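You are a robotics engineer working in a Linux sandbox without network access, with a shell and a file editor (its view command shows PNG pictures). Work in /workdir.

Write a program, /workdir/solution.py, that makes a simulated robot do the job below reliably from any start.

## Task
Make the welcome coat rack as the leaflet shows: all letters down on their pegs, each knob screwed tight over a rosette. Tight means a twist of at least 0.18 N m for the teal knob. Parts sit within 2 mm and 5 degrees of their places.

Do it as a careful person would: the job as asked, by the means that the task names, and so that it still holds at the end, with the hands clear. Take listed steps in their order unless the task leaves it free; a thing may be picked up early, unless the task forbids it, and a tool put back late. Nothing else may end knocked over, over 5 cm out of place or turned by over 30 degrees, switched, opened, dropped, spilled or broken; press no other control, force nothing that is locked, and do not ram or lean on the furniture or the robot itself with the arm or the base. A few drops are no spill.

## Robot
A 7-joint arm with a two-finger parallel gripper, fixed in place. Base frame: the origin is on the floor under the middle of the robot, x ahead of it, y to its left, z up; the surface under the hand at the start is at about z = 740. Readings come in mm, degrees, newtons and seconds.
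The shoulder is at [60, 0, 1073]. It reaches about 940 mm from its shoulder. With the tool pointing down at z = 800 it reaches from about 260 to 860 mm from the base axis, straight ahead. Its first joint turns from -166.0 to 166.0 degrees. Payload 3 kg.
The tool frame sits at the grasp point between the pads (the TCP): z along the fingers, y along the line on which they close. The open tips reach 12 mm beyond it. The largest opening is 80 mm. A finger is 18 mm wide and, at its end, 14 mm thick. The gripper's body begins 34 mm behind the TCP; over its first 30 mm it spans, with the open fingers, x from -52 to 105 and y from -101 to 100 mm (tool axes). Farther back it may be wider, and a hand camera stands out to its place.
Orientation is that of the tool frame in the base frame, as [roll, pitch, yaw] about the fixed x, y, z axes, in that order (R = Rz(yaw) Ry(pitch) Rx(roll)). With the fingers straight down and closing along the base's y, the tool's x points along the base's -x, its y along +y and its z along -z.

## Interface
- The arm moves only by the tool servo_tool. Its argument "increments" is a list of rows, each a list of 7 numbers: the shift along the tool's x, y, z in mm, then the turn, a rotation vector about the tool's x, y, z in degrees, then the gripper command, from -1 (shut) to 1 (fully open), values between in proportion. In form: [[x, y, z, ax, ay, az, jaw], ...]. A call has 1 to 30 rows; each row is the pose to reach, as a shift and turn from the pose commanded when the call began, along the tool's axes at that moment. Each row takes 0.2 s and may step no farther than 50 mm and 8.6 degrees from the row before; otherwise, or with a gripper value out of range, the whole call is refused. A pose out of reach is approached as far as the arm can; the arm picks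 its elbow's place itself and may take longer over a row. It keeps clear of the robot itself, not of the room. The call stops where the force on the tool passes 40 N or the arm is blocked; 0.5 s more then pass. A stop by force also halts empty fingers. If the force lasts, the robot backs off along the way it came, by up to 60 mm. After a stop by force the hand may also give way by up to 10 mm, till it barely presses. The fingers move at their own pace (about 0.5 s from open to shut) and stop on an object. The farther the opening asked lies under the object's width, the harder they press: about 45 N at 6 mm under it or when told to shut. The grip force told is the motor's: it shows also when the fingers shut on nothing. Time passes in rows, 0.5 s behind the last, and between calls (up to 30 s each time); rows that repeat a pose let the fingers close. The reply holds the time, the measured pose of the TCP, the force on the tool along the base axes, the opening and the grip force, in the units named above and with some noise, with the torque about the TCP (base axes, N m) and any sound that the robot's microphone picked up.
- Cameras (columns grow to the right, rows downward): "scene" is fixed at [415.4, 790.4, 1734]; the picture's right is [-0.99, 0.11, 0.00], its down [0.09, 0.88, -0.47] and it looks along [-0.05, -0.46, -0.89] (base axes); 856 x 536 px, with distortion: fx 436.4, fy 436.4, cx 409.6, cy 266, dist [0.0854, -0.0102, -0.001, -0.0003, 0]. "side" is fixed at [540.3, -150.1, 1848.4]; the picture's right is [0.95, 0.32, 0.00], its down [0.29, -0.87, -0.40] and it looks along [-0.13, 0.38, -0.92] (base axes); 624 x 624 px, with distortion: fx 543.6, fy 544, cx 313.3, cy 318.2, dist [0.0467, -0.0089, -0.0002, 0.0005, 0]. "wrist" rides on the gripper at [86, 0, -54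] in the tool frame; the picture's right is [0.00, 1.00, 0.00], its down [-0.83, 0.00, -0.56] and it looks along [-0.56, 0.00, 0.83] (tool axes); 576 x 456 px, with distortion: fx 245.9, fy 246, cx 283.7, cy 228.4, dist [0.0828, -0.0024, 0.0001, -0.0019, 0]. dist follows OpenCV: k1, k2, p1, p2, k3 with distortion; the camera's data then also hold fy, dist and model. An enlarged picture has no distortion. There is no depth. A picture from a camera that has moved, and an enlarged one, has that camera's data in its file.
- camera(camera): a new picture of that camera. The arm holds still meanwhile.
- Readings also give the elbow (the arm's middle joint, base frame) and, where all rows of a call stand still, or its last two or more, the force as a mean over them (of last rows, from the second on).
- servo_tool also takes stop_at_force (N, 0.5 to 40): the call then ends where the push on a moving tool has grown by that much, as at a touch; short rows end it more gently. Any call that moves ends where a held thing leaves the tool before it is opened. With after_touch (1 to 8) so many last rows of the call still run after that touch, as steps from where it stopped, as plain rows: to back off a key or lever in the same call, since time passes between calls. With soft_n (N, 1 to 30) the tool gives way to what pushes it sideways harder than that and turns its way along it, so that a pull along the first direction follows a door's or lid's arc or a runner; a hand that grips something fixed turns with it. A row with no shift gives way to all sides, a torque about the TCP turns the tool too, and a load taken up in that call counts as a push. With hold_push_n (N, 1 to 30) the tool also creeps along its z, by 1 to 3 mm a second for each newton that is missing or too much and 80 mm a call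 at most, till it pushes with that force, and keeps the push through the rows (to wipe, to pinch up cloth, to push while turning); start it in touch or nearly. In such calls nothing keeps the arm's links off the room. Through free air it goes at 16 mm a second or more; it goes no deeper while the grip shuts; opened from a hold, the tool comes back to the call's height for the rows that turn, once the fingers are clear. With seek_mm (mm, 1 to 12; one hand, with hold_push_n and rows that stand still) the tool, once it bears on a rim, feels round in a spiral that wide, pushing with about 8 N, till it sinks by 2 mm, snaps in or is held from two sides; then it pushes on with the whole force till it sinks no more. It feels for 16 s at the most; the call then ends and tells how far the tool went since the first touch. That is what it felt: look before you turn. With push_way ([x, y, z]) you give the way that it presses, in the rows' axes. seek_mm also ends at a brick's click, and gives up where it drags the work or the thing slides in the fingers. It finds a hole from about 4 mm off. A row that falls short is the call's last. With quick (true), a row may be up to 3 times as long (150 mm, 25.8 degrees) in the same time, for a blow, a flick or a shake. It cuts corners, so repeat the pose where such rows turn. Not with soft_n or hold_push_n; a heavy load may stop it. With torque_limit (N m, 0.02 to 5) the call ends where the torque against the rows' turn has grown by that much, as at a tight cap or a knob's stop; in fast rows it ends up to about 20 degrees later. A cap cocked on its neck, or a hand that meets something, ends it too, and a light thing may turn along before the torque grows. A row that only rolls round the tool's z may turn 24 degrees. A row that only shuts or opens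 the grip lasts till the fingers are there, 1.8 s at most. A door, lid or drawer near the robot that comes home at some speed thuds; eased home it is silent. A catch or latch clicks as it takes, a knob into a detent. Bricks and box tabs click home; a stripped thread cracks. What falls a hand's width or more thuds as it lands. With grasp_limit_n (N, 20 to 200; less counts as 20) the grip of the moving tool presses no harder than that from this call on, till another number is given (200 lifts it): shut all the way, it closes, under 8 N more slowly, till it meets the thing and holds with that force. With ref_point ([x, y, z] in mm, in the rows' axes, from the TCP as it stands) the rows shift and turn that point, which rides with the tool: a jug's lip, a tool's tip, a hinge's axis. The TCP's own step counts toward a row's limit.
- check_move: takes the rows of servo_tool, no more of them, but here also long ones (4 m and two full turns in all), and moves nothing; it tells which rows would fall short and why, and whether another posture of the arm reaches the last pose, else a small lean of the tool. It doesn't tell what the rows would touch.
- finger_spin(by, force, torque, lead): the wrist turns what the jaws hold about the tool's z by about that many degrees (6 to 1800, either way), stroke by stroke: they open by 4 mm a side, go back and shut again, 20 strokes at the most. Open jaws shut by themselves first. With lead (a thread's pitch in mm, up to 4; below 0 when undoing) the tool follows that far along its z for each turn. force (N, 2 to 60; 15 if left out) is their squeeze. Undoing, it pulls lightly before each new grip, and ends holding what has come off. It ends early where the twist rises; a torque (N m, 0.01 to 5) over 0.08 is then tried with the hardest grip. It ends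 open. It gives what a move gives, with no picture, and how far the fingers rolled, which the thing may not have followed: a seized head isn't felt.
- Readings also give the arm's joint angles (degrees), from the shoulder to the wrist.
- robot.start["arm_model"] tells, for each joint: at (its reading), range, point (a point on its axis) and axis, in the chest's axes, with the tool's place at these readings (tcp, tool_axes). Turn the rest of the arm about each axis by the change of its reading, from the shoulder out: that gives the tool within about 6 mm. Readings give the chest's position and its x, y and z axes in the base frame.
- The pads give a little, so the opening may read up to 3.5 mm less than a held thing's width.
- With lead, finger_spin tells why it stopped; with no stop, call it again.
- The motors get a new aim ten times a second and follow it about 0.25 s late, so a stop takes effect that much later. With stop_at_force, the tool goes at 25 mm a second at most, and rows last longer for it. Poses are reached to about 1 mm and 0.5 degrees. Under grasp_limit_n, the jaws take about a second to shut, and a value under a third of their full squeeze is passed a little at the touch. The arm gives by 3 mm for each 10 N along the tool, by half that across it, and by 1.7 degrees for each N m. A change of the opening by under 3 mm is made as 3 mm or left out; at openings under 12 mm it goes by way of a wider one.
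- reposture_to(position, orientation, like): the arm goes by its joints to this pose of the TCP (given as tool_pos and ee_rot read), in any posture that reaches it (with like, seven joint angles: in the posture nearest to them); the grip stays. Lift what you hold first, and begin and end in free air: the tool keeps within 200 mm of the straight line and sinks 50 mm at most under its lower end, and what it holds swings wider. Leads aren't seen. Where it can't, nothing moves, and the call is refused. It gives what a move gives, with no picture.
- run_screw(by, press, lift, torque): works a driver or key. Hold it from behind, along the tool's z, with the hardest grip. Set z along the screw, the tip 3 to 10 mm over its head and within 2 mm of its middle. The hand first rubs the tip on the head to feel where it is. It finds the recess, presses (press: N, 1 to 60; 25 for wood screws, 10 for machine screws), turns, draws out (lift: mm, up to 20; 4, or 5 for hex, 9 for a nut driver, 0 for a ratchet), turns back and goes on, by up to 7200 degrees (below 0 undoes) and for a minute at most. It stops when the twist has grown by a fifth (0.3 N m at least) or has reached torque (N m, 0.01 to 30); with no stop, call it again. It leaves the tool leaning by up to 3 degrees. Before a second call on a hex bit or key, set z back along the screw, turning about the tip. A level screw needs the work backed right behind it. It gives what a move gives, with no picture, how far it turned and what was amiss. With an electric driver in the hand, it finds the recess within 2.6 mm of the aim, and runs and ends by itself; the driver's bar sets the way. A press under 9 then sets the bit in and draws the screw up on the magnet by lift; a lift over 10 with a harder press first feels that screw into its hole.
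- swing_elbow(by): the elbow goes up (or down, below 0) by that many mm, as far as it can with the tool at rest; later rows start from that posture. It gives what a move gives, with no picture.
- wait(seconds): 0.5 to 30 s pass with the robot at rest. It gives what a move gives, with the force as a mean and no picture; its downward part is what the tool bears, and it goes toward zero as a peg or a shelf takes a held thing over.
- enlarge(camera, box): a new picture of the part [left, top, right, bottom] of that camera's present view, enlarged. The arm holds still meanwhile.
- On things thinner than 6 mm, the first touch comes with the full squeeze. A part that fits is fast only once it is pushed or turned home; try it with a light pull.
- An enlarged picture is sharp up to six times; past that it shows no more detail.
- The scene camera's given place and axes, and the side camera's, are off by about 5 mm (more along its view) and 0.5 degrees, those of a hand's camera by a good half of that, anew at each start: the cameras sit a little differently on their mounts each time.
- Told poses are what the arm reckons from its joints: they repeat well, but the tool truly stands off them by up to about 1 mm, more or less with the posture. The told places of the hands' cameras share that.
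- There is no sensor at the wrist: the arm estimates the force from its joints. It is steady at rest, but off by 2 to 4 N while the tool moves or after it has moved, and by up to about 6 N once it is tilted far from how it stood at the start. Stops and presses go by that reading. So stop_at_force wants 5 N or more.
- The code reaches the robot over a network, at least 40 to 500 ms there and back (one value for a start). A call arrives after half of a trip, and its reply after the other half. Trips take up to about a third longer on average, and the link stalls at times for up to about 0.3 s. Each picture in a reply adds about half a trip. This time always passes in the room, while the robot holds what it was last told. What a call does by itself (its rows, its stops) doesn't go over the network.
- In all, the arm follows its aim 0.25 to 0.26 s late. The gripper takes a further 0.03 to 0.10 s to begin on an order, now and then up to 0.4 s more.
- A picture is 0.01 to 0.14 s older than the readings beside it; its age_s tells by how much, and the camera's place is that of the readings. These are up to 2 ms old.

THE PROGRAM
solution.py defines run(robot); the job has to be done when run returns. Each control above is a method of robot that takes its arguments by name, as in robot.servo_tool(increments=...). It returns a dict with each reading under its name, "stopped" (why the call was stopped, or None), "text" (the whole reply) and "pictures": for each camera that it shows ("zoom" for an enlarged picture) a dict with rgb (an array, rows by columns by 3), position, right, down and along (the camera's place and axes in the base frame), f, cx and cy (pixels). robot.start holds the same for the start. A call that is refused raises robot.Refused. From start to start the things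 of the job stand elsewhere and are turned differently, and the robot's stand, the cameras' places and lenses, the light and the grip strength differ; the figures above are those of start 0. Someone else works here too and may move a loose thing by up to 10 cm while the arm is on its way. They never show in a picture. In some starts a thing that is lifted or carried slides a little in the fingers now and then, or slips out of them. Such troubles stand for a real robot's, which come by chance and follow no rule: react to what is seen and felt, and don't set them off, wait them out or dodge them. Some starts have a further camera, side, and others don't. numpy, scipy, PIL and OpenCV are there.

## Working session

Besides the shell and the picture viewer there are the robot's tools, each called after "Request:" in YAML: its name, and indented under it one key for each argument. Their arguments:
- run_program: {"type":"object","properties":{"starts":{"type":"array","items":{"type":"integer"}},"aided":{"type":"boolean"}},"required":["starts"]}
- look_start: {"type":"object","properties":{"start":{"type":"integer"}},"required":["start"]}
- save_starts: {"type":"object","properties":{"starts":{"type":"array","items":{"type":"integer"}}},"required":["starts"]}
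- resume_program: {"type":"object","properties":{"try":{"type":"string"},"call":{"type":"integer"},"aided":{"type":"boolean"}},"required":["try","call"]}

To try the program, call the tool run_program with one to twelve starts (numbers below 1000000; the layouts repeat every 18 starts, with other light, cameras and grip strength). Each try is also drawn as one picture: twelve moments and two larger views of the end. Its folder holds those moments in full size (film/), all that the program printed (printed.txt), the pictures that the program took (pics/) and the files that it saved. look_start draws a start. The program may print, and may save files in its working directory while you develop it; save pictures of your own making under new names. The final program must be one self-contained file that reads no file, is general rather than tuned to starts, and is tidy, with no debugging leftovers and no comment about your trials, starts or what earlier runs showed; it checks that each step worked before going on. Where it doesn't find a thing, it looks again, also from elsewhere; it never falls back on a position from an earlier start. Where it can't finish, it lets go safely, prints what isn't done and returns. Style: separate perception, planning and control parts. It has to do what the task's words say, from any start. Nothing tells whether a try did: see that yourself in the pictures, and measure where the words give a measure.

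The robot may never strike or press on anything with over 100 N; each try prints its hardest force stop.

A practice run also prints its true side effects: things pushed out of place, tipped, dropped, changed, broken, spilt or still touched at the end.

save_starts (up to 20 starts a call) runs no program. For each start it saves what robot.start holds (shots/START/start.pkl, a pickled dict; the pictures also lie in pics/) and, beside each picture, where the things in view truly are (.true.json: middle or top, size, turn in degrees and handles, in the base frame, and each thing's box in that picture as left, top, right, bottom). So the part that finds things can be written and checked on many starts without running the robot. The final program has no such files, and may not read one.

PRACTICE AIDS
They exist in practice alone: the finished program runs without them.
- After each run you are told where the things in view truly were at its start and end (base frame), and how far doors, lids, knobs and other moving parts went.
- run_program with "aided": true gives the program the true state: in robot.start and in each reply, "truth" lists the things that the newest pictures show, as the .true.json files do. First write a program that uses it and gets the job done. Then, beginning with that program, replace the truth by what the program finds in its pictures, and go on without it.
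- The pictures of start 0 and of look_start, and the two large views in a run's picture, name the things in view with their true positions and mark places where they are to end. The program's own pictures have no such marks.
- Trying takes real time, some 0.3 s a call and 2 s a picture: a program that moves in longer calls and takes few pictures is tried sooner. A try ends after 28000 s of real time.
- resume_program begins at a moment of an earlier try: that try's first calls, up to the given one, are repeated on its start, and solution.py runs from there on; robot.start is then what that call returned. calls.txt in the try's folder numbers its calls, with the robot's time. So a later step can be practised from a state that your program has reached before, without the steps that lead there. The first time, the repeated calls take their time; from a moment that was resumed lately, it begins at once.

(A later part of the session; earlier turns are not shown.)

```bash
cd /workdir && ls && wc -l src/*.py && cat build.sh && cat dev/exp/slips.py && cat dev/shim.py
```

```text
__pycache__
build.sh
dev
pics
runs
shots
solution.py
src
start0
truth.py
  179 src/a_geometry.py
  288 src/b_shapes.py
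  420 src/c_perception.py
  458 src/d_planning.py
  110 src/e_control.py
  432 src/f_job.py
 1887 total
#!/bin/bash
# build.sh [final | dev [EXTRA...] | exp FILE]
cd /workdir
case "$1" in
 final) cat src/*.py > solution.py;;
 exp) cat src/[a-e]_*.py $2 dev/shim.py > solution.py;;
 *) cat src/*.py dev/shim.py "${@:2}" > solution.py;;
esac
python3 -m py_compile solution.py && wc -l solution.py

# ---- experiment: let parts fall on their way, and leave the rest to the program
import random as _random
SEED, CHANCE, PACE = 1, {'knob': 1, 'rosette': .67, 'letter': .6}, 22
_thread_on = Job.thread_on
def _thread_on2(self, seat, goal):
    arm, bench, spy = self.arm, self.bench, self.arm.robot
    rnd = _state.setdefault('rnd', _random.Random(int(abs(bench.plank[0, 3])) + SEED)); done = _state.setdefault('dropped', [])
    if seat not in done:
        done.append(seat)
        if rnd.random() < CHANCE.get(seat.kind, CHANCE['letter']):
            hover = 23.3 if seat.kind in LETTER_OUTLINES else 40.5 - seat.place[2]
            stops = [arm.stance] + plan_route(bench, arm.stance, shifted(bench.plank @ goal @ self.grip.pose, hover * UP), self.grip.width, arm.load)
            legs = [glide(a, b, PACE) for a, b in zip(stops, stops[1:])]
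            def near(p):
                q = (p @ arm.load.pose)[:3, 3]
                return PLANK.solid.at(bench.plank).distance(np.r_[q[:2], 750]) < 15 or any(level_distance(p, o.pose) < 45 for o in bench.loose)
            opts = [(i, j) for i, l in enumerate(legs) for j, p in enumerate(l) if near(p)]
            w = [1 / max(1, sum(level_distance(legs[i][j], legs[a][b]) < 20 for a, b in opts)) for i, j in opts]
            i, j = rnd.choices(opts, w)[0]
            arm.move_through(stops[1:i + 1], PACE)
            poses = glide(arm.stance, stops[i + 1], PACE); j = min(j, len(poses) - 1)
            if j > 25: arm.follow(poses[:j - 20]); poses = poses[j - 20:]; j = 20
            rows = [[*step_between(arm.pose, p).tolist(), -1 if k < j else self.grip.opening / 40 - 1] for k, p in enumerate(poses[:j + 2])]
            arm.note(spy.servo_tool(increments=rows)); arm.opening = self.grip.opening; arm.follow([arm.pose] * 3)
            log('FORCED DROP', seat.kind, apply(invert(bench.plank), (arm.pose @ arm.load.pose)[:3, 3])); arm.load = None
            e = Setback('forced drop'); e.seen = 1; _state['drop'] = seat.kind; raise e
    return _thread_on(self, seat, goal)
Job.thread_on = _thread_on2
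_recover = Job.recover
def _recover2(self, planner):
    _recover(self, planner)
    if _state.pop('drop', None): print(f'#{self.arm.robot.n} dropped', planner.seat.kind, [(round(p.tilt), round(p.middle[2])) for p in self.bench.strays()], self.scout.missing_kinds() or '')
Job.recover = _recover2


# ---- development shim
import pickle as _pk, time as _tm
_log = open('log.txt', 'w', buffering=1)
def log(*a): print(*a, file=_log)
np.set_printoptions(precision=2, suppress=True, linewidth=200)
class _Spy:
    def __init__(s, robot): s._r = robot; s.start = robot.start; s.Refused = robot.Refused; s.n = 0; s.last = robot.start; s.truth = robot.start.get('truth')
    def __getattr__(s, name):
        def call(**kw):
            s.n += 1
            try: r = getattr(s._r, name)(**kw)
            except s.Refused as e: log('REFUSED', name, e); print('refused', name); s.n -= 1; raise
            if name in ('camera', 'enlarge'):
                d = dict(r); d['reading'] = {k: v for k, v in s.last.items() if k != 'pictures'}; d['load'] = _state.get('arm') and _state['arm'].load and (_state['arm'].load.kind, _state['arm'].load.pose); d['bench'] = _state.get('job') and _bench(); d['mount'] = _state.get('arm') and _state['arm'].mount
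                _pk.dump(d, open(f'v{s.n:04d}.pkl', 'wb')); log(f'#{s.n} picture {kw}'); s.truth = r.get('truth')
            elif name == 'check_move': log(f'#{s.n} check', r['text'])
            else:
                s.last = r; o = {k: v for k, v in kw.items() if k not in ('increments', 'position', 'orientation', 'like')}
                extra = [x for x in r['text'].split('\n') if not any(x.startswith(k) for k in ('time', 'tool_pos', 'ee_rot', 'ft_force', 'moment', 'finger_gap', 'grip_force', 'chest', 'joints allow', 'elbow', 'joint angles', 'mean force')) and 'so far' not in x]
                log(f'#{s.n} t{r["time"]} {name[:5]} n{len(kw.get("increments", []))}', o or '', r['tool_pos'], r['ee_rot'], 'F', r['ft_force'], 'gap', r['finger_gap'], 'j', [round(x) for x in r['joint angles']], *extra)
            return r
        return call
_state = {}
_init = Arm.__init__
def _init2(self, robot): _init(self, robot); _state['arm'] = self
Arm.__init__ = _init2
def _bench():
    b = _state['job'].bench
    return dict(plank=b.plank, table=b.table and (b.table.frame, b.table.half), leaflet=b.leaflet, filled=[s.filled for s in b.seats], loose=[(p.kind, p.pose) for p in b.loose], hint=_state.get('hint'))
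if 'Job' in globals():
    _jinit = Job.__init__
    def _jinit2(self, robot): _jinit(self, robot); _state['job'] = self
    Job.__init__ = _jinit2
_fit = fit_shape
def fit_shape(view, shape, guess, spread, pivot=None, screens=(), search=True):
    f = _fit(view, shape, guess, spread, pivot, screens, search)
    if not _state.get('quiet'):
        name = [k for k, v in SHAPES.items() if v is shape] or ['plank']
        p = guess if pivot is None else pivot
        log('   fit', name[0], f'{f.support:.2f}/{f.edge_count}', step_between(p, f.pose @ invert(guess) @ p), 'at', f.pose[:3, 3])
    return f
_find = find_parts
def find_parts(*a, **k):
    _state['quiet'] = True; r = _find(*a, **k); _state['quiet'] = False
    log('   parts', [(p.kind, *np.round(p.pose[:2, 3]).astype(int).tolist()) for p in r]); return r
_fs = fit_stray
def fit_stray(views, kind, *a):
    _state['quiet'] = True; f = _fs(views, kind, *a); _state['quiet'] = False; p = Part(kind, f.pose)
    log('   stray', kind, f'{f.support:.2f}/{f.edge_count}', p.middle, f'tilt {p.tilt:.1f} yaw {yaw_of(f.pose):.0f}'); return f
def _traced(cls, name, show=lambda *a: ''):
    inner = getattr(cls, name)
    def outer(self, *a, **k):
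        log(f'>> {name}', show(*a))
        try: return inner(self, *a, **k)
        except Setback as e:
            if not getattr(e, 'seen', 0):
                e.seen = 1; log('!! SETBACK', e); print(f'#{_state["arm"].robot.n} {name}: {str(e)[:70]}')
            raise
    setattr(cls, name, outer)
def _tr(t):
    a, b = to_stance(t.pick_pose), to_stance(t.goal @ t.grip.pose)
    return f'{t.part.kind} {"seat" if t.seat else "HOOK" if t.grip.hooks else "RELOC"} cost {t.cost:.1f} from {a.round(0)} to {b.round(0)} width {t.grip.width}'
if 'Job' in globals():
    _traced(Job, 'fill', lambda s: f'{s.kind} {s.place}'); _traced(Job, 'carry_out', _tr)
    for _n in ('approach', 'recover', 'prepare', 'thread_on', 'screw_tight', 'lay_down', 'withdraw'): _traced(Job, _n)
    _traced(Pilot, 'park'); _traced(Scout, 'examine', lambda p: f'{p.kind} {p.middle}')
_run = run
def run(robot):
    _run(_Spy(robot))
```

```bash
cd /workdir && cat src/a_geometry.py src/b_shapes.py
```

```text
"""Assembles the WELCOME coat rack: letters on their pegs, then rosettes, then knobs.

The file has five parts: geometry, shapes, perception, planning and control, and ends with the job
itself. Lengths are in mm, angles in degrees, and poses are 4 x 4 matrices in the base frame.
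"""
import collections
import contextlib
import functools
import itertools
import math
from dataclasses import dataclass, field

import cv2
import numpy as np
from scipy.ndimage import gaussian_filter1d, map_coordinates
from scipy.optimize import least_squares
from scipy.spatial import ConvexHull
from scipy.spatial.transform import Rotation


# ======================================================================================
# Geometry
# ======================================================================================

UP = np.array([0.0, 0.0, 1.0])


def turn(rotvec):
    return Rotation.from_rotvec(np.asarray(rotvec, float), degrees=True).as_matrix()


def turn_vector(rotation):
    return Rotation.from_matrix(rotation).as_rotvec(degrees=True)


def make_pose(position, rotation=None):
    pose = np.eye(4)
    pose[:3, 3] = position
    if rotation is not None:
        pose[:3, :3] = rotation
    return pose


def level_pose(x, y, z, yaw=0.0):
    return make_pose([x, y, z], turn([0, 0, yaw]))


def shifted(pose, shift):
    """The pose moved along the base axes."""
    return make_pose(pose[:3, 3] + shift, pose[:3, :3])


def nudged(pose, step):
    """The pose shifted along (step[:3]) and turned about (step[3:]) its own axes."""
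    return pose @ make_pose(step[:3], turn(step[3:]))


def step_between(start, end):
    """The step by which nudged() takes start to end."""
    change = invert(start) @ end
    return np.r_[change[:3, 3], turn_vector(change[:3, :3])]


def invert(pose):
    return make_pose(-pose[:3, :3].T @ pose[:3, 3], pose[:3, :3].T)


def apply(pose, points):
    return np.asarray(points, float) @ pose[:3, :3].T + pose[:3, 3]


def unit(vectors):
    return vectors / np.maximum(np.linalg.norm(vectors, axis=-1, keepdims=True), 1e-9)


def heading(vector):
    return math.degrees(math.atan2(vector[1], vector[0]))


def yaw_of(rotation):
    """The turn about the upright that is left of a rotation once its tilt is taken out."""
    return heading([rotation[0, 0] + rotation[1, 1], rotation[1, 0] - rotation[0, 1]])


def angle_between(a, b):
    return math.degrees(math.acos(np.clip(unit(a) @ unit(b), -1, 1)))


def level_distance(a, b):
    return float(np.linalg.norm(a[:2, 3] - b[:2, 3]))


def at_height(points, z):
    return np.c_[points, np.full(len(points), float(z))]


def arc(rx, ry, start=0.0, end=360.0, count=48, centre=(0.0, 0.0)):
    angles = np.radians(np.linspace(start, end, count, endpoint=abs(end - start) < 360))
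    return np.c_[rx * np.cos(angles), ry * np.sin(angles)] + centre


def box_corners(xs, ys, zs):
    return np.array(list(itertools.product(xs, ys, zs)), float)


def along_loop(corners, spacing):
    """Evenly spaced places on a closed polygon, each as (side number, share of that side)."""
    lengths = np.linalg.norm(np.roll(corners, -1, axis=0) - corners, axis=1)
    ends = np.r_[0, np.cumsum(lengths)]
    places = np.arange(spacing / 2, ends[-1], spacing)
    side = np.searchsorted(ends, places, side="right") - 1
    return side, ((places - ends[side]) / lengths[side])[:, None]


def loop_points(corners, spacing):
    """Evenly spaced points of a closed polygon, with its direction at each."""
    side, share = along_loop(corners, spacing)
    steps = (np.roll(corners, -1, axis=0) - corners)[side]
    return corners[side] + share * steps, unit(steps)


def revolved(profile, count, centre=(0.0, 0.0)):
    """Points of the surface that a list of (radius, height) sweeps about an upright axis."""
    return np.vstack([at_height(arc(r, r, count=count, centre=centre), z) for r, z in profile])


@dataclass
class Solid:
    """A convex body: its corners, the planes that bound it, and a margin all round."""
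    corners: np.ndarray
    planes: np.ndarray
    margin: float = 0.0

    @classmethod
    def around(cls, points):
        hull = ConvexHull(points)
        return cls(hull.points[hull.vertices], np.unique(hull.equations.round(4), axis=0))

    def at(self, pose):
        return Solid(apply(pose, self.corners), self.planes @ invert(pose), self.margin)

    def grown(self, margin):
        return Solid(self.corners, self.planes, self.margin + margin)

    def heights(self, points):
        return points @ self.planes[:, :3].T + self.planes[:, 3] - self.margin

    def distance(self, points):
        """A lower bound of each point's distance from the body; negative inside it."""
        return self.heights(points).max(axis=-1)

    def hides(self, points, eye):
        """For each point, whether the body lies between it and the eye."""
        near, far = self.heights(points), self.heights(eye)
        with np.errstate(divide="ignore", invalid="ignore"):
            crossing = near / (near - far)
        enter = np.where(near > 0, np.where(far > 0, np.inf, crossing), 0).max(axis=1)
        leave = np.where((near <= 0) & (far > 0), crossing, 1).min(axis=1)
        return enter < leave


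class Cluster:
    """Several solids, stacked so that distances to them are quick to find."""

    def __init__(self, solids):
        self.corners = np.vstack([solid.corners for solid in solids])
        self.planes = np.vstack([solid.planes for solid in solids])
        self.margins = np.array([solid.margin for solid in solids])
        self.first_corners = np.cumsum([0] + [len(solid.corners) for solid in solids[:-1]])
        self.first_planes = np.cumsum([0] + [len(solid.planes) for solid in solids[:-1]])

    def separations(self, other, pose):
        heights = apply(pose, other.corners) @ self.planes[:, :3].T + self.planes[:, 3]
        return np.maximum.reduceat(np.minimum.reduceat(heights, other.first_corners), self.first_planes, 1)

    def clearance(self, other, pose):
        """A lower bound of the distance to another cluster that stands at this pose."""
        gaps = np.maximum(self.separations(other, pose), other.separations(self, invert(pose)).T)
        return float((gaps - self.margins - other.margins[:, None]).min())


# ======================================================================================
# Shapes: what the kit, the leaflet and the hand look like
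# ======================================================================================

class Slab:
    """Flat-topped material inside closed outlines, which have the material on their left."""

    def __init__(self, outlines, top, rounding, bottom=0.0, spacing=2.0, slack=0.25, crease=False):
        samples = [loop_points(outline, spacing) for outline in outlines]
        self.points, self.along = (np.vstack(column) for column in zip(*samples))
        self.out = self.along[:, ::-1] * [1, -1]
        self.top, self.bottom, self.rounding = top, bottom, rounding
        self.slack, self.crease = slack, crease
        self.origin = self.points.min(axis=0) - 3
        self.cells = np.zeros(self.cell(self.points.max(axis=0) + 3)[::-1], np.uint8)
        cv2.fillPoly(self.cells, [self.cell(outline) for outline in outlines], 1)

    def cell(self, points):
        return np.round(2 * (points - self.origin)).astype(np.int32)

    def covers(self, points):
        cells = np.clip(self.cell(points), 0, np.array(self.cells.shape[::-1]) - 1)
        return self.cells[cells[..., 1], cells[..., 0]] > 0

    def mirrored(self, points):
        return points * [1, 1, -1] + (self.bottom + self.top) * UP

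    def edges(self, eye):
        """Points and directions of the edges that an eye at this place sees."""
        if 2 * eye[2] < self.bottom + self.top:
            points, along = self.edges(self.mirrored(eye))
            return self.mirrored(points), along
        sight = eye - at_height(self.points, self.top)
        lean = np.arctan2(-(sight[:, :2] * self.out).sum(axis=1), sight[:, 2])
        facing = lean < 0
        rim = np.where(facing, math.pi / 4, lean)
        upper = np.c_[self.points + self.out * self.rounding * (np.cos(rim)[:, None] - 1),
                      self.top + self.rounding * (np.sin(rim) - 1)]
        lower = at_height(self.points, self.bottom)
        rise = (eye - lower)[:, :2] * (self.top - self.bottom) / (eye[2] - self.bottom)
        shaded = self.covers(self.points + self.out + rise * np.linspace(0, 1.1, 6)[:, None, None])
        see_upper = ~facing | (self.crease & (lean < -0.3))
        see_lower = facing & ~shaded.any(axis=0)
        along = at_height(self.along, 0)
        return (np.vstack([upper[see_upper], lower[see_lower]]),
                np.vstack([along[see_upper], along[see_lower]]))


class Turned:
    """A convex solid of revolution, seen by its silhouette."""

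    def __init__(self, profile, centre=(0.0, 0.0), spacing=2.0, slack=0.25):
        self.points = revolved(profile, 40, centre)
        self.spacing, self.slack = spacing, slack

    def edges(self, eye):
        sight = self.points - eye
        middle = sight.mean(axis=0)
        axes = np.linalg.svd(middle[None])[2]
        flat = sight @ axes[1:].T * (middle @ middle / (sight @ middle))[:, None]
        hull = cv2.convexHull(flat.astype(np.float32), returnPoints=False).ravel()
        side, share = along_loop(flat[hull], self.spacing)
        first, second = self.points[hull[side]], self.points[np.roll(hull, -1)[side]]
        return first + share * (second - first), unit(second - first)


class Line:
    """A closed level line, such as the rim of a hole, that shows from above (side 1) or below (-1)."""

    def __init__(self, corners, side=1, spacing=1.5, slack=0.25):
        self.points, self.along = loop_points(corners, spacing)
        self.side, self.slack = side, slack

    def edges(self, eye):
        seen = self.side * (eye[2] - self.points[:, 2]) > 0
        return self.points[seen], self.along[seen]


@dataclass
class Shape:
    """A thing's edges, its convex hull and points spread through its bulk, in its own frame."""
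    pieces: list
    corners: np.ndarray
    bulk: np.ndarray = None
    screens: list = field(default_factory=list)

    def __post_init__(self):
        self.solid = Solid.around(self.corners)
        self.height = self.corners[:, 2].max()
        self.middle = make_pose(self.height / 2 * UP)

    def edges(self, eye):
        found = [piece.edges(eye) for piece in self.pieces]
        points, along = (np.vstack(column) for column in zip(*found))
        slack = np.concatenate([np.full(len(f[0]), p.slack) for f, p in zip(found, self.pieces)])
        seen = np.ones(len(points), bool)
        for screen in self.screens:
            seen &= ~screen.hides(points, eye)
        return points[seen], along[seen], slack[seen]


def mirrored(right_half):
    """A whole outline from its right half, which starts and ends on the axis of symmetry."""
    half = np.array(right_half, float)
    return np.vstack([half, half[-2:0:-1] * [-1, 1]])


def ring(radius, height, centre=(0.0, 0.0)):
    return Line(at_height(arc(radius, radius, centre=centre), height), 1 if height else -1)


LETTER_THICKNESS = 16.0
LETTER_OUTLINES = {
    "W": [mirrored([(0, -5.3), (10.0, -28), (21.2, -28), (35.8, 28), (22.1, 28), (13.8, -3.7),
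                    (3.9, 18.7), (0, 18.7)])],
    "E": [np.array([(-20.6, -28), (19.5, -28), (19.5, -15.9), (-7.45, -15.9), (-7.45, -6.05),
                    (13.6, -6.05), (13.6, 6.05), (-7.45, 6.05), (-7.45, 15.9), (19.5, 15.9),
                    (19.5, 28), (-20.6, 28)])],
    "L": [np.array([(-18.8, -28), (18.25, -28), (18.25, -15.8), (-5.65, -15.8), (-5.65, 28),
                    (-18.8, 28)])],
    "C": [np.vstack([arc(25.95, 28.0, 30.8, 329.2), arc(12.95, 14.9, 331, 29)])],
    "O": [arc(27.1, 28.05), arc(13.85, 14.85)[::-1]],
    "M": [mirrored([(0, -17.5), (3.2, -17.5), (16.8, 5.0), (16.8, -28), (30.05, -28), (30.05, 28),
                    (15.1, 28), (0, 2.85)])],
}
LETTER_HOLES = {
    "W": [(-26.27, 18.5), (26.27, 18.5)],
    "E": [(-14, -21.5), (-14, 21.5)],
    "L": [(-12.25, 21.5), (11.25, -22)],
    "C": [(0, -21.5), (0, 21.5)],
    "O": [(-20.5, 0), (20.5, 0)],
    "M": [(-23.5, -21.5), (23.5, -21.5)],
}


def letter_shape(kind):
    outlines, faces = LETTER_OUTLINES[kind], (0.0, LETTER_THICKNESS)
    slab = Slab(outlines, LETTER_THICKNESS, 0.8, crease=True)
    holes = [ring(3.08, z, centre) for centre in LETTER_HOLES[kind] for z in faces]
    hull = cv2.approxPolyDP(cv2.convexHull(outlines[0].astype(np.float32)), 0.5, True)[:, 0]
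    inside = slab.points - 2 * slab.out
    return Shape([slab, *holes], np.vstack([at_height(hull, z) for z in faces]),
                 np.vstack([at_height(inside[::4], 14), at_height(inside[2::4], 2)]))


def rosette_shape():
    circle = arc(1, 1, count=144)
    scallop = circle * (1 + 0.029 * np.cos(12 * np.arctan2(circle[:, 1:], circle[:, :1])))
    creases = [Line(at_height(radius * scallop, z), spacing=3.0) for radius, z in ((21.16, 10), (17.12, 8.45))]
    holes = [ring(3.34, z) for z in (0.0, 10.0)]
    return Shape([Slab([23.7 * scallop], 8.0, 0.0, bottom=0.85, crease=True), *creases, *holes],
                 revolved([(24.4, 0), (24.4, 10)], 12), revolved([(10, 5), (21, 2), (21, 7)], 16))


KNOB_FOOT = [(10.55, 0), (8.9, 6)]
KNOB_NECK = [(8.6, 2), (8, 9), (9, 14)]
KNOB_BULB = [(8.8, 12.5), (12.9, 15.9), (17.3, 20.5), (18.05, 27.7), (15, 34), (5.35, 36.5)]


def knob_shape():
    screens = [Solid.around(revolved(p, 12)).grown(-0.2) for p in (KNOB_NECK, KNOB_BULB)]
    rings = [ring(3.3, 0), ring(15, 34), ring(5.35, 36.5)]
    return Shape([Turned(KNOB_FOOT, spacing=1.0), Turned(KNOB_BULB, slack=0.5), *rings],
                 revolved([(11, 0), (18.7, 21), (18.7, 29), (13, 37)], 8),
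                 revolved([(7, 12), (15, 21), (16, 27), (12, 33)], 12), screens)


SHAPES = {kind: letter_shape(kind) for kind in LETTER_OUTLINES}
SHAPES.update(rosette=rosette_shape(), knob=knob_shape())
ROUND_KINDS = ("rosette", "knob")
ONE_SIDED_KINDS = ("L", "rosette", "knob")
TWIN_YAWS = {"O": (0, 180), "rosette": range(0, 360, 30), "knob": range(0, 360, 30)}


def nearest_twin(kind, pose, other):
    """Of the poses in which a part looks the same as in this one, the nearest to the other."""
    twins = [pose @ level_pose(0, 0, 0, yaw) for yaw in TWIN_YAWS.get(kind, (0,))]
    return max(twins, key=lambda twin: twin[:3, 0] @ other[:3, 0])


@dataclass(eq=False)
class Part:
    kind: str
    pose: np.ndarray

    @property
    def solid(self):
        return SHAPES[self.kind].solid.at(self.pose)

    @property
    def middle(self):
        return (self.pose @ SHAPES[self.kind].middle)[:3, 3]

    @property
    def tilt(self):
        return angle_between(self.pose[:3, 2], UP)


@dataclass(eq=False)
class Seat:
    """A place in the plank's frame (origin on its top face) and the kind of part that goes there."""
    kind: str
    place: tuple
    filled: bool = False


def leaflet_steps():
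    """The seats, grouped and ordered as the steps of the leaflet."""
    word = [Seat(kind, (x, 35.0, 0.0)) for kind, x in
            zip("WELCOME", (-168.5, -103.0, -54.75, -0.5, 56.5, 123.5, 184.0))]
    studs = [(x, -41.0) for x in (-145.0, 0.0, 145.0)]
    return [word[:3], word[3:],
            [Seat("rosette", (*stud, 0.0)) for stud in studs],
            [Seat("knob", (*stud, 10.0)) for stud in studs]]


PLANK_HALF = np.array([235.0, 82.5])
PLANK_THICKNESS = 22.0
PEG = [(2.55, 0), (2.55, 13.75), (1.6, 15.3)]
STUD = [(3.1, 0), (3.1, 18.7), (2.1, 20.5)]
THREAD_PITCH = 1.0
THREAD_LENGTH = 6.1
PINS = [(PEG, np.add(seat.place[:2], hole)) for step in leaflet_steps()[:2] for seat in step
        for hole in LETTER_HOLES[seat.kind]]
PINS += [(STUD, np.array(seat.place[:2])) for seat in leaflet_steps()[2]]


def plank_shape():
    notches = [arc(18, 18, start, start - 90, 6, PLANK_HALF * corner) for start, corner in
               ((270, (1, 1)), (360, (-1, 1)), (90, (-1, -1)), (180, (1, -1)))]
    body = Slab([np.vstack(notches) - [0, 0.3]], 0.0, 3.2, bottom=-PLANK_THICKNESS, spacing=6.0, slack=0.6)
    return Shape([body, *(Turned(profile, centre) for profile, centre in PINS)],
                 box_corners(*(PLANK_HALF[:, None] * [-1, 1]), (-PLANK_THICKNESS, 0)))


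PLANK = plank_shape()
PIN_SOLIDS = [Solid.around(revolved(profile, 4, centre)) for profile, centre in PINS]


class Rack:
    """The plank with the parts that sit on it. They have some play, so their edges count for less."""

    def __init__(self, seats):
        self.members = [(SHAPES[seat.kind], np.array(seat.place)) for seat in seats]
        self.solids = [shape.solid.at(make_pose(place)) for shape, place in self.members]

    def edges(self, eye):
        found = [(None, *PLANK.edges(eye))]
        for (shape, place), solid in zip(self.members, self.solids):
            points, along, slack = (column[::3] for column in shape.edges(eye - place))
            found.append((solid, points + place, along, slack + 0.5))
        kept = []
        for own, points, along, slack in found:
            seen = np.ones(len(points), bool)
            for solid in self.solids:
                if solid is not own:
                    seen &= ~solid.hides(points, eye)
            kept.append((points[seen], along[seen], slack[seen]))
        return tuple(np.concatenate(column) for column in zip(*kept))


LEAFLET_HALF_WIDTH = 210.0
LEAFLET = Solid.around([(x, y, z) for x in (-LEAFLET_HALF_WIDTH, LEAFLET_HALF_WIDTH)
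                        for y, z in ((0, 0), (193, 0), (135, 265), (150, 265))])


FINGERTIP = 12.5
CAMERA_PLACE = (86.0, 0.0, -54.0)
HAND_BODY = Solid.around(np.vstack([box_corners((-20, 20), (-93, 93), (-34,)),
                                    box_corners((-20, 20), (-101, 101), (-48, -110))]))
HAND_FITTINGS = [
    Solid.around(box_corners((-53, -20), (-17, 17), (-45, -82))),
    Solid.around([(x, y, z) for x, z in ((20, -70), (95, -49), (110, -69), (91, -83), (20, -110))
                  for y in (-14, 14)]),
    Solid.around(box_corners((-25, 25), (-90, 0), (-110, -150))),
    Solid.around(revolved([(48, -110), (52, -280)], 8))]
WRIST = Cluster([Solid.around(box_corners((-200, -33), (-130, 65), (-150, -280)))])


def hand_solids(opening):
    """The pads and shanks of both fingers and the gripper's body, in the tool frame."""
    half = opening / 2
    pad = box_corners((-9, 9), (half, half + 14), (-6, FINGERTIP))
    shank = np.vstack([box_corners((-9, 9), (half, half + 14), (-4,)),
                       box_corners((-11, 11), (half, half + 26), (-22, -36))])
    return [Solid.around(block * [1, side, 1]) for side in (-1, 1) for block in (pad, shank)] + [HAND_BODY]
```

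```bash
cd /workdir && cat src/c_perception.py
```

```text
# ======================================================================================
# Perception: from pictures to poses
# ======================================================================================

TABLE_HEIGHT = 740.0
WOOD_TONE = np.array([4.79, 4.56, 4.23])


def told_pose(picture):
    axes = np.column_stack([picture["right"], picture["down"], picture["along"]])
    return make_pose(picture["position"], Rotation.from_matrix(axes).as_matrix())


class View:
    """A picture with its camera's geometry, and the solids known to stand in its way."""

    def __init__(self, picture, pose=None, screens=()):
        self.pose = told_pose(picture) if pose is None else pose
        self.focal = np.array([picture["f"], picture.get("fy", picture["f"])])
        self.centre = np.array([picture["cx"], picture["cy"]])
        self.lens = picture.get("dist", np.zeros(5))
        self.size = np.array(picture["rgb"].shape[1::-1])
        self.screens = list(screens)
        self.light = picture["rgb"].astype(np.float32) + 8
        tone = np.log(self.light[::2, ::2])
        wood = tone[(np.abs(np.diff(tone - WOOD_TONE)) < 0.14).all(axis=2)]
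        self.wood = np.median(wood, axis=0) if len(wood) > 800 else WOOD_TONE

    @property
    def eye(self):
        return self.pose[:3, 3]

    def project(self, points):
        local = (points - self.eye) @ self.pose[:3, :3]
        x, y = np.clip(local[:, :2] / np.maximum(local[:, 2:], 1e-3), -2.5, 2.5).T
        k1, k2, p1, p2, k3 = self.lens
        r2 = x * x + y * y
        gain = 1 + r2 * (k1 + r2 * (k2 + r2 * k3))
        bent = np.c_[x * gain + 2 * p1 * x * y + p2 * (r2 + 2 * x * x),
                     y * gain + 2 * p2 * x * y + p1 * (r2 + 2 * y * y)]
        return bent * self.focal + self.centre

    def shows(self, points, screens=()):
        """For each point, whether it is in the picture and behind nothing that is known."""
        pixels = self.project(points)
        seen = ((pixels > 4) & (pixels < self.size - 5)).all(axis=1)
        for screen in [*self.screens, *screens]:
            seen[seen] = ~screen.hides(points[seen], self.eye)
        return seen

    def colours(self, pixels):
        return np.stack([map_coordinates(self.light[..., channel], [pixels[..., 1], pixels[..., 0]],
                                         order=1, mode="nearest") for channel in range(3)], axis=-1)

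    def tones(self, points):
        """The logarithm of each point's colour, relative to that of the table's wood."""
        return np.log(self.colours(self.project(points))) - self.wood

    def contrast(self, pixels, normals, offsets):
        """How sharply the colour changes along each normal, at each of the evenly spaced offsets."""
        colours = self.colours(pixels[:, None] + offsets[None, :, None] * normals[:, None])
        pitch = offsets[1] - offsets[0]
        slope = gaussian_filter1d(colours, 0.7 / pitch, axis=1, order=1, mode="nearest") / pitch
        slope /= colours.mean(axis=1, keepdims=True)
        grey = slope.mean(axis=2, keepdims=True)
        return np.linalg.norm(0.3 * grey + 1.5 * (slope - grey), axis=2)


# ---- fitting a shape's edges to a picture

EDGE_CONTRAST = 0.02
TRIAL_STEPS = np.random.default_rng(0).normal(size=(3000, 6)) * np.linspace(0, 3, 3000).clip(0, 1)[:, None]


@dataclass
class Fit:
    pose: np.ndarray
    support: float = 0.0
    edge_count: int = 0
    information: np.ndarray = None


def expected_edges(view, shape, pose, pivot, screens):
    """The shape's visible edges: pixels, normals, expected scatter, and how steps of the pivot
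    frame move each along its normal."""
    points, along, slack = shape.edges(apply(invert(pose), view.eye))
    points, along = apply(pose, points), along @ pose[:3, :3].T
    seen = view.shows(points, screens)
    points, along, slack = points[seen], along[seen], slack[seen]
    pixels = view.project(points)
    normals = unit(view.project(points + 0.1 * along) - pixels)[:, ::-1] * [1, -1]
    local = apply(invert(pivot), points)
    motion = np.column_stack([((view.project(apply(nudged(pivot, 0.01 * step), local)) - pixels)
                               * normals).sum(axis=1) * 100 for step in np.eye(6)])
    scatter = np.hypot(0.5, slack * np.linalg.norm(motion[:, :3], axis=1))
    return pixels, normals, scatter, motion


def shift_merits(view, pixels, normals, shifts):
    """For each row of shifts along the normals, how much contrast the shifted edges lie on."""
    reach = min(math.ceil(np.abs(shifts).max()) + 2, 80)
    contrast = view.contrast(pixels, normals, np.arange(-reach, reach + 0.1, 0.5))
    merit = gaussian_filter1d(contrast / (contrast + 2 * EDGE_CONTRAST), 1 + 0.2 * shifts.std(), axis=1)
    index = np.clip(np.round(2 * (shifts + reach)).astype(int), 0, 4 * reach)
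    return merit[np.arange(len(pixels)), index].sum(axis=1)


def nearest_edges(view, pixels, normals, reach):
    """For each expected edge, the offset of the real one beside it; NaN where there is none."""
    offsets = np.arange(-reach.max() - 2, reach.max() + 2, 0.25)
    contrast = view.contrast(pixels, normals, offsets)
    before, here, after = contrast[:, :-2], contrast[:, 1:-1], contrast[:, 2:]
    nearness = np.maximum(1 - (offsets[1:-1] / reach[:, None]) ** 2, 0)
    merit = np.sqrt(here) * nearness * ((here >= before) & (here > after) & (here > EDGE_CONTRAST))
    best = np.arange(len(pixels)), merit.argmax(axis=1)
    bend = np.minimum((before - 2 * here + after)[best], -1e-9)
    found = offsets[1:-1][best[1]] + 0.125 * (before - after)[best] / bend
    return np.where(merit[best] > 0, found, np.nan)


def fit_shape(views, shape, guess, spread, pivot=None, screens=(), search=True):
    """The pose near the guess at which the shape's edges lie on those of the pictures.

    spread gives the doubt about the guess, as a step of the pivot frame (the shape's own if none)."""
    pivot = guess if pivot is None else pivot
    hold, spread = invert(pivot) @ guess, np.maximum(spread, 1e-3)
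    moved = pivot
    for stage in [1.0, 0.4] * search + [None] * 3:
        sets = [(view, *expected_edges(view, shape, moved @ hold, moved, screens)) for view in views]
        sets = [edges for edges in sets if len(edges[1]) >= 20]
        if not sets:
            return Fit(guess)
        if stage:
            steps = TRIAL_STEPS * stage * spread
            merits = sum(shift_merits(view, pixels, normals, steps @ motion.T)
                         for view, pixels, normals, _, motion in sets)
            moved = nudged(moved, steps[merits.argmax()])
            continue
        offsets, scatter, motion = (np.concatenate(column) for column in zip(*(
            (nearest_edges(view, pixels, normals, 1.5 + 2.5 * scatter), scatter, motion)
            for view, pixels, normals, scatter, motion in sets)))
        found = np.isfinite(offsets)
        rows, targets = (motion / scatter[:, None])[found], (offsets / scatter)[found]
        drift, step = step_between(pivot, moved), np.zeros(6)
        for _ in range(6):
            weighted = rows / (1 + (targets - rows @ step) ** 2)[:, None]
            information = weighted.T @ rows
            step = np.linalg.solve(information + np.diag(spread ** -2),
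                                   weighted.T @ targets - drift / spread ** 2)
        moved = nudged(moved, step)
    support = (np.abs(targets - rows @ step) < 1).sum() / len(offsets)
    return Fit(moved @ hold, support, len(offsets), information)


def mount_correction(views, fits):
    """How the hand camera truly sits against its told place, and where the plank truly lies, from
    fits of the plank in several uncorrected views."""
    level = fits[0].pose
    level = level_pose(*level[:2, 3], TABLE_HEIGHT + PLANK_THICKNESS, heading(level[:3, 0]))
    doubt = np.array([3, 3, 3, 0.4, 0.4, 0.4, 50, 50, 1.0, 0.05, 0.05, 10])
    roots = [np.linalg.cholesky(np.linalg.inv(np.linalg.inv(fit.information) + np.diag(
        [0.02, 0.02, 0.02, 0.001, 0.001, 0.001]))).T for fit in fits]

    def misfit(values):
        plank = nudged(level, values[6:])
        return np.concatenate([values / doubt] + [
            root @ step_between(fit.pose, view.pose @ invert(nudged(view.pose, values[:6])) @ plank)
            for view, fit, root in zip(views, fits, roots)])

    values = least_squares(misfit, np.zeros(12), loss="soft_l1", f_scale=2.0).x
    return values[:6], nudged(level, values[6:])


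# ---- finding things in a map of the table

class Overhead:
    """Views blended into a map of a level patch, as if seen from straight above."""

    def __init__(self, views, frame, size, grain, screens=()):
        self.frame, self.grain = frame, grain
        self.half = np.ceil(np.divide(size, 2 * grain)).astype(int)
        xs, ys = np.meshgrid(*(np.arange(-n, n + 1) * grain for n in self.half))
        self.points = apply(frame, at_height(np.c_[xs.ravel(), ys.ravel()], 0))
        total, weight = np.zeros((xs.size, 3)), np.zeros(xs.size)
        for view in views:
            seen = view.shows(self.points, screens)
            sight = view.eye - self.points[seen]
            worth = (sight[:, 2] / (sight ** 2).sum(axis=1) * 300) ** 6
            total[seen] += view.tones(self.points[seen]) * worth[:, None]
            weight[seen] += worth
        self.seen = (weight > 0).reshape(xs.shape)
        tone = total / np.maximum(weight, 1e-30)[:, None]
        self.tones = np.float32(tone.reshape(*xs.shape, 3))
        self.red, self.blue = self.tones[..., 0], self.tones[..., 2]

    def stencil(self, draw, size, yaw):
        """The values of draw at the points of a square patch that is turned by yaw."""
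        count = math.ceil(size / 2 / self.grain)
        xs, ys = np.meshgrid(*[np.arange(-count, count + 1) * self.grain] * 2)
        return np.float32(draw(np.stack([xs, ys], axis=-1) @ turn([0, 0, yaw])[:2, :2]))

    def matches(self, layer, draw, size, yaws, least, apart, normalised=False):
        """The (score, pose) of places where the layer looks like draw, best first. draw gives +1
        on the thing, -1 around it and 0 elsewhere."""
        best, best_yaw = np.full(layer.shape, -np.inf), np.zeros(layer.shape)
        for yaw in yaws:
            stencil = self.stencil(draw, size, yaw)
            inside, around = np.float32(stencil > 0), np.float32(stencil < 0)
            score = self.mean(layer, inside) - self.mean(layer, around)
            if normalised:
                both, share = inside + around, inside.sum() / (inside + around).sum()
                variance = self.mean(layer ** 2, both) - self.mean(layer, both) ** 2
                score *= np.sqrt(share * (1 - share) / (variance + 0.01))
            best_yaw[score > best] = yaw
            best = np.maximum(best, score)
        found = []
        while best.max() > least and len(found) < 12:
            row, column = np.unravel_index(best.argmax(), best.shape)
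            place = (np.array([column, row]) - self.half) * self.grain
            found.append((best.max(), self.frame @ level_pose(*place, 0, best_yaw[row, column])))
            cv2.circle(best, (int(column), int(row)), int(apart / self.grain), -np.inf, -1)
        return found

    @staticmethod
    def mean(layer, mask):
        return cv2.filter2D(layer, -1, mask / mask.sum(), borderType=cv2.BORDER_CONSTANT)


def framed_box(points, half, border):
    beyond = (np.abs(points) - half).max(axis=-1)
    return 2.0 * (beyond < 0) - (beyond < border)


def find_plank(views, around, size, shoulder):
    """The plank's rough pose in a square about a point, turned with its pegs away from the robot."""
    top = Overhead(views, level_pose(*around[:2], TABLE_HEIGHT + PLANK_THICKNESS), (size, size), 4.0)
    blueness = np.clip(top.blue - top.red - 0.45, -0.4, 0.4) * top.seen
    found = top.matches(blueness, lambda p: framed_box(p, PLANK_HALF, 30), 580, range(0, 180, 2), 0.3, size)
    if not found:
        return None
    pose = found[0][1]
    return pose if pose[:3, 1] @ (pose[:3, 3] - shoulder) > 0 else pose @ level_pose(0, 0, 0, 180)


@dataclass
class Table:
    """The table top: a frame at its middle, turned about like the plank, and half its sides."""
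    frame: np.ndarray
    half: np.ndarray

    def margin(self, points):
        """How far inside the edges each point lies."""
        return (self.half - np.abs(apply(invert(self.frame), points)[..., :2])).min(axis=-1)


def find_table(views, plank):
    frame = shifted(plank @ level_pose(0, 100, 0), -PLANK_THICKNESS * UP)
    top = Overhead(views, frame, (1500, 1100), 3.0)
    wood = top.seen & (np.abs(top.red - top.blue) < 0.22) & (top.red > -0.9)
    wood = cv2.morphologyEx(np.uint8(wood), cv2.MORPH_OPEN, np.ones((7, 7)))
    wood[PLANK.solid.at(plank).grown(40).distance(top.points).reshape(wood.shape) < 0] = 1
    labels = cv2.connectedComponents(wood)[1]
    cells = np.argwhere(labels == labels[top.half[1] - round(100 / top.grain), top.half[0]])
    points = (cells[:, ::-1] - top.half) * top.grain
    boxes = {yaw: np.percentile(points @ turn([0, 0, yaw])[:2, :2], [0.3, 99.7], axis=0)
             for yaw in np.arange(-25, 25.1, 0.5)}
    yaw = min(boxes, key=lambda yaw: np.prod(np.diff(boxes[yaw], axis=0)))
    low, high = boxes[yaw]
    return Table(frame @ level_pose(0, 0, 0, yaw) @ level_pose(*(low + high) / 2, 0), (high - low) / 2 + 3)


def find_leaflet(views, plank):
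    """The pose of the middle of the leaflet's lower edge, which stands behind the plank."""
    frame = shifted(plank @ level_pose(0, 190, 0), -PLANK_THICKNESS * UP)
    top = Overhead(views, frame, (900, 420), 3.0, [PLANK.solid.at(plank)])
    paper = np.clip(top.blue, 0, 0.7) * top.seen

    def lower_margin(points):
        points = points - [0, 9]
        return framed_box(points, (LEAFLET_HALF_WIDTH, 9), 24) * (points[..., 1] < 9)

    found = top.matches(paper, lower_margin, 490, range(-30, 31), 0.3, 900)
    return found[0][1] if found else None


def letter_stencil(kind):
    slab = SHAPES[kind].pieces[0]
    return lambda points: 2.0 * slab.covers(points) - (SHAPES[kind].solid.distance(
        np.dstack([points, np.ones(points.shape[:2])])) < 7)


def disc_stencil(radius):
    return lambda points: (2.0 * (np.linalg.norm(points, axis=-1) < radius)
                           - (np.linalg.norm(points, axis=-1) < radius + 8))


def likeness(kind, tones):
    """How much each tone looks like a part of this kind, from 0 to 1."""
    red, green, blue = np.moveaxis(tones, -1, 0)
    warmth, yellowness = red - green, green - blue
    gold = np.minimum(yellowness, warmth + 0.35) / 0.3
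    teal = np.minimum(0.57 * yellowness - 0.82 * warmth, -warmth) / 0.15
    pale = np.minimum((0.35 - np.abs(blue - red - 0.5)) / 0.15, (blue + 0.5) / 0.5)
    return np.clip({"rosette": gold, "knob": teal}.get(kind, pale), 0, 1)


def likely_places(views, table, screens):
    """The (score, kind, rough pose) of all that looks like a part lying on the table."""
    def overhead(height):
        top = Overhead(views, shifted(table.frame, height * UP), 2 * table.half + 60, 2.0, screens)
        return top, top.seen & (table.margin(top.points) > -5).reshape(top.seen.shape)

    top, valid = overhead(LETTER_THICKNESS)
    pale = np.clip(top.blue, 0, 1.2) * valid
    found = {kind: top.matches(pale, letter_stencil(kind), 106, range(0, 360, 6), 0.6, 40, True)
             for kind in LETTER_OUTLINES}
    top, valid = overhead(8.0)
    found["rosette"] = top.matches(likeness("rosette", top.tones) * valid, disc_stencil(24), 66, [0], 0.4, 40)
    top, valid = overhead(27.0)
    found["knob"] = top.matches(likeness("knob", top.tones) * valid, disc_stencil(18), 54, [0], 0.4, 34)
    return [(score, kind, shifted(pose, (table.frame[2, 3] - pose[2, 3]) * UP))
            for kind, places in found.items() for score, pose in places]


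def clearest_views(views, point, screens):
    """The views that show a point, those with the nearest and steepest look at it first."""
    def worth(view):
        sight = view.eye - point
        return sight[2] / (sight @ sight)

    around = point + at_height(arc(30, 30, count=6), 10)
    return sorted((view for view in views if view.shows(around, screens).sum() >= 4), key=worth, reverse=True)


YAW_GUESSES = {"O": range(0, 180, 15), "rosette": (0, 10, 20)}
LEAST_MERIT = {"rosette": 1.0, "knob": 1.0}


def fit_lying(view, kind, guess, doubt, screens):
    """The fit of a part that stands level at the guess's height, about doubt mm from the guess."""
    spread = np.array([doubt, doubt, 0.1, 0.05, 0.05, 0.0 if kind == "knob" else 4.0])
    return max((fit_shape([view], SHAPES[kind], guess @ level_pose(0, 0, 0, yaw), spread, screens=screens)
                for yaw in YAW_GUESSES.get(kind, (0,))), key=lambda fit: fit.support)


def find_parts(views, table, screens, wanted):
    """The parts on the table, as many of each kind as the list of wanted kinds has."""
    guesses = []
    for score, kind, pose in likely_places(views, table, screens):
        for view in clearest_views(views, pose[:3, 3], screens)[:2]:
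            fit = fit_lying(view, kind, pose, 3.0, screens)
            if score + fit.support > LEAST_MERIT.get(kind, 1.3):
                guesses.append((score + fit.support, Part(kind, fit.pose)))
    distinct, parts = [], []
    for _, part in sorted(guesses, key=lambda guess: -guess[0]):
        if all(level_distance(part.pose, other.pose) > 35 for other in distinct):
            distinct.append(part)
            if sum(other.kind == part.kind for other in parts) < wanted.count(part.kind):
                parts.append(part)
    return parts


# ---- finding a part that lies anyhow, as after a fall

def stray_places(views, table, kind, known):
    """The points of the table near which a kind's colour shows, beside the known solids; best first."""
    top = Overhead(views, table.frame, 2 * table.half + 60, 3.0, [solid.grown(4) for solid in known])
    valid = top.seen & (table.margin(top.points) > 0).reshape(top.seen.shape)
    found = top.matches(likeness(kind, top.tones) * valid, disc_stencil(24), 66, [0], 0.25, 70)
    return [pose[:3, 3] for _, pose in found]


def attitudes(kind):
    """Rotations that cover the ways in which a part can come to lie."""
    rotations = []
    for tilt in range(0, 181 if kind in ONE_SIDED_KINDS else 91, 30):
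        count = max(round(12 * math.sin(math.radians(tilt))), 1)
        rotations += [turn([*axis, 0]) for axis in arc(tilt, tilt, count=count)]
    yaws = (0,) if kind in ROUND_KINDS else range(0, 360, 15)
    return [rotation @ turn([0, 0, yaw]) for rotation in rotations for yaw in yaws]


def colour_cells(views, kind, points, screens):
    """For each point in space, how much it looks like a kind of part in every view that shows it."""
    value, witnesses = np.ones(len(points)), np.zeros(len(points))
    for view in views:
        seen = value > 0.3
        seen[seen] = view.shows(points[seen], screens)
        value[seen] = np.minimum(value[seen], likeness(kind, view.tones(points[seen])))
        witnesses += seen
    return value * (value > 0.3) * (witnesses > 1)


def placements(views, kind, point, screens):
    """For each attitude, the pose near a point in which the part's bulk lies most on its colour;
    best first."""
    grain, border = 2.5, 36
    places = np.moveaxis(np.mgrid[-90:90:grain, -90:90:grain, 1:70:grain], 0, -1) + [*point[:2], TABLE_HEIGHT]
    cells = colour_cells(views, kind, places.reshape(-1, 3), screens).reshape(places.shape[:3])
    anchors = np.random.default_rng(0).permutation(np.argwhere(cells > 0.5))[:6000]
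    padded = np.pad(cells, border)
    strides, found = np.array(padded.strides) // padded.itemsize, []
    for rotation in attitudes(kind) if len(anchors) else []:
        bulk = SHAPES[kind].bulk @ rotation.T
        offsets = np.round((bulk - bulk[0]) / grain).astype(int)
        scores = padded.ravel()[((anchors + border) @ strides)[:, None] + offsets @ strides].mean(axis=1)
        found.append((scores.max(), make_pose(places[tuple(anchors[scores.argmax()])] - bulk[0], rotation)))
    return [pose for score, pose in sorted(found, key=lambda entry: -entry[0]) if score > 0.3]


def fit_stray(views, kind, point, screens):
    """The fit of a part that lies in any attitude near a point, from close views of several sides."""
    shape, fits = SHAPES[kind], [Fit(pose) for pose in placements(views, kind, point, screens)]
    for count, shift, angle in ((48, 2.5, 9.0), (12, 1.5, 5.0), (4, 0.7, 2.5)):
        spread = np.repeat([shift, angle], 3)
        fits = [fit_shape(views, shape, fit.pose, spread, fit.pose @ shape.middle, screens) for fit in fits[:count]]
        fits.sort(key=lambda fit: (0.4 - fit.support) * max(fit.edge_count, 100))
    return fits[0] if fits else Fit(np.eye(4))
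```

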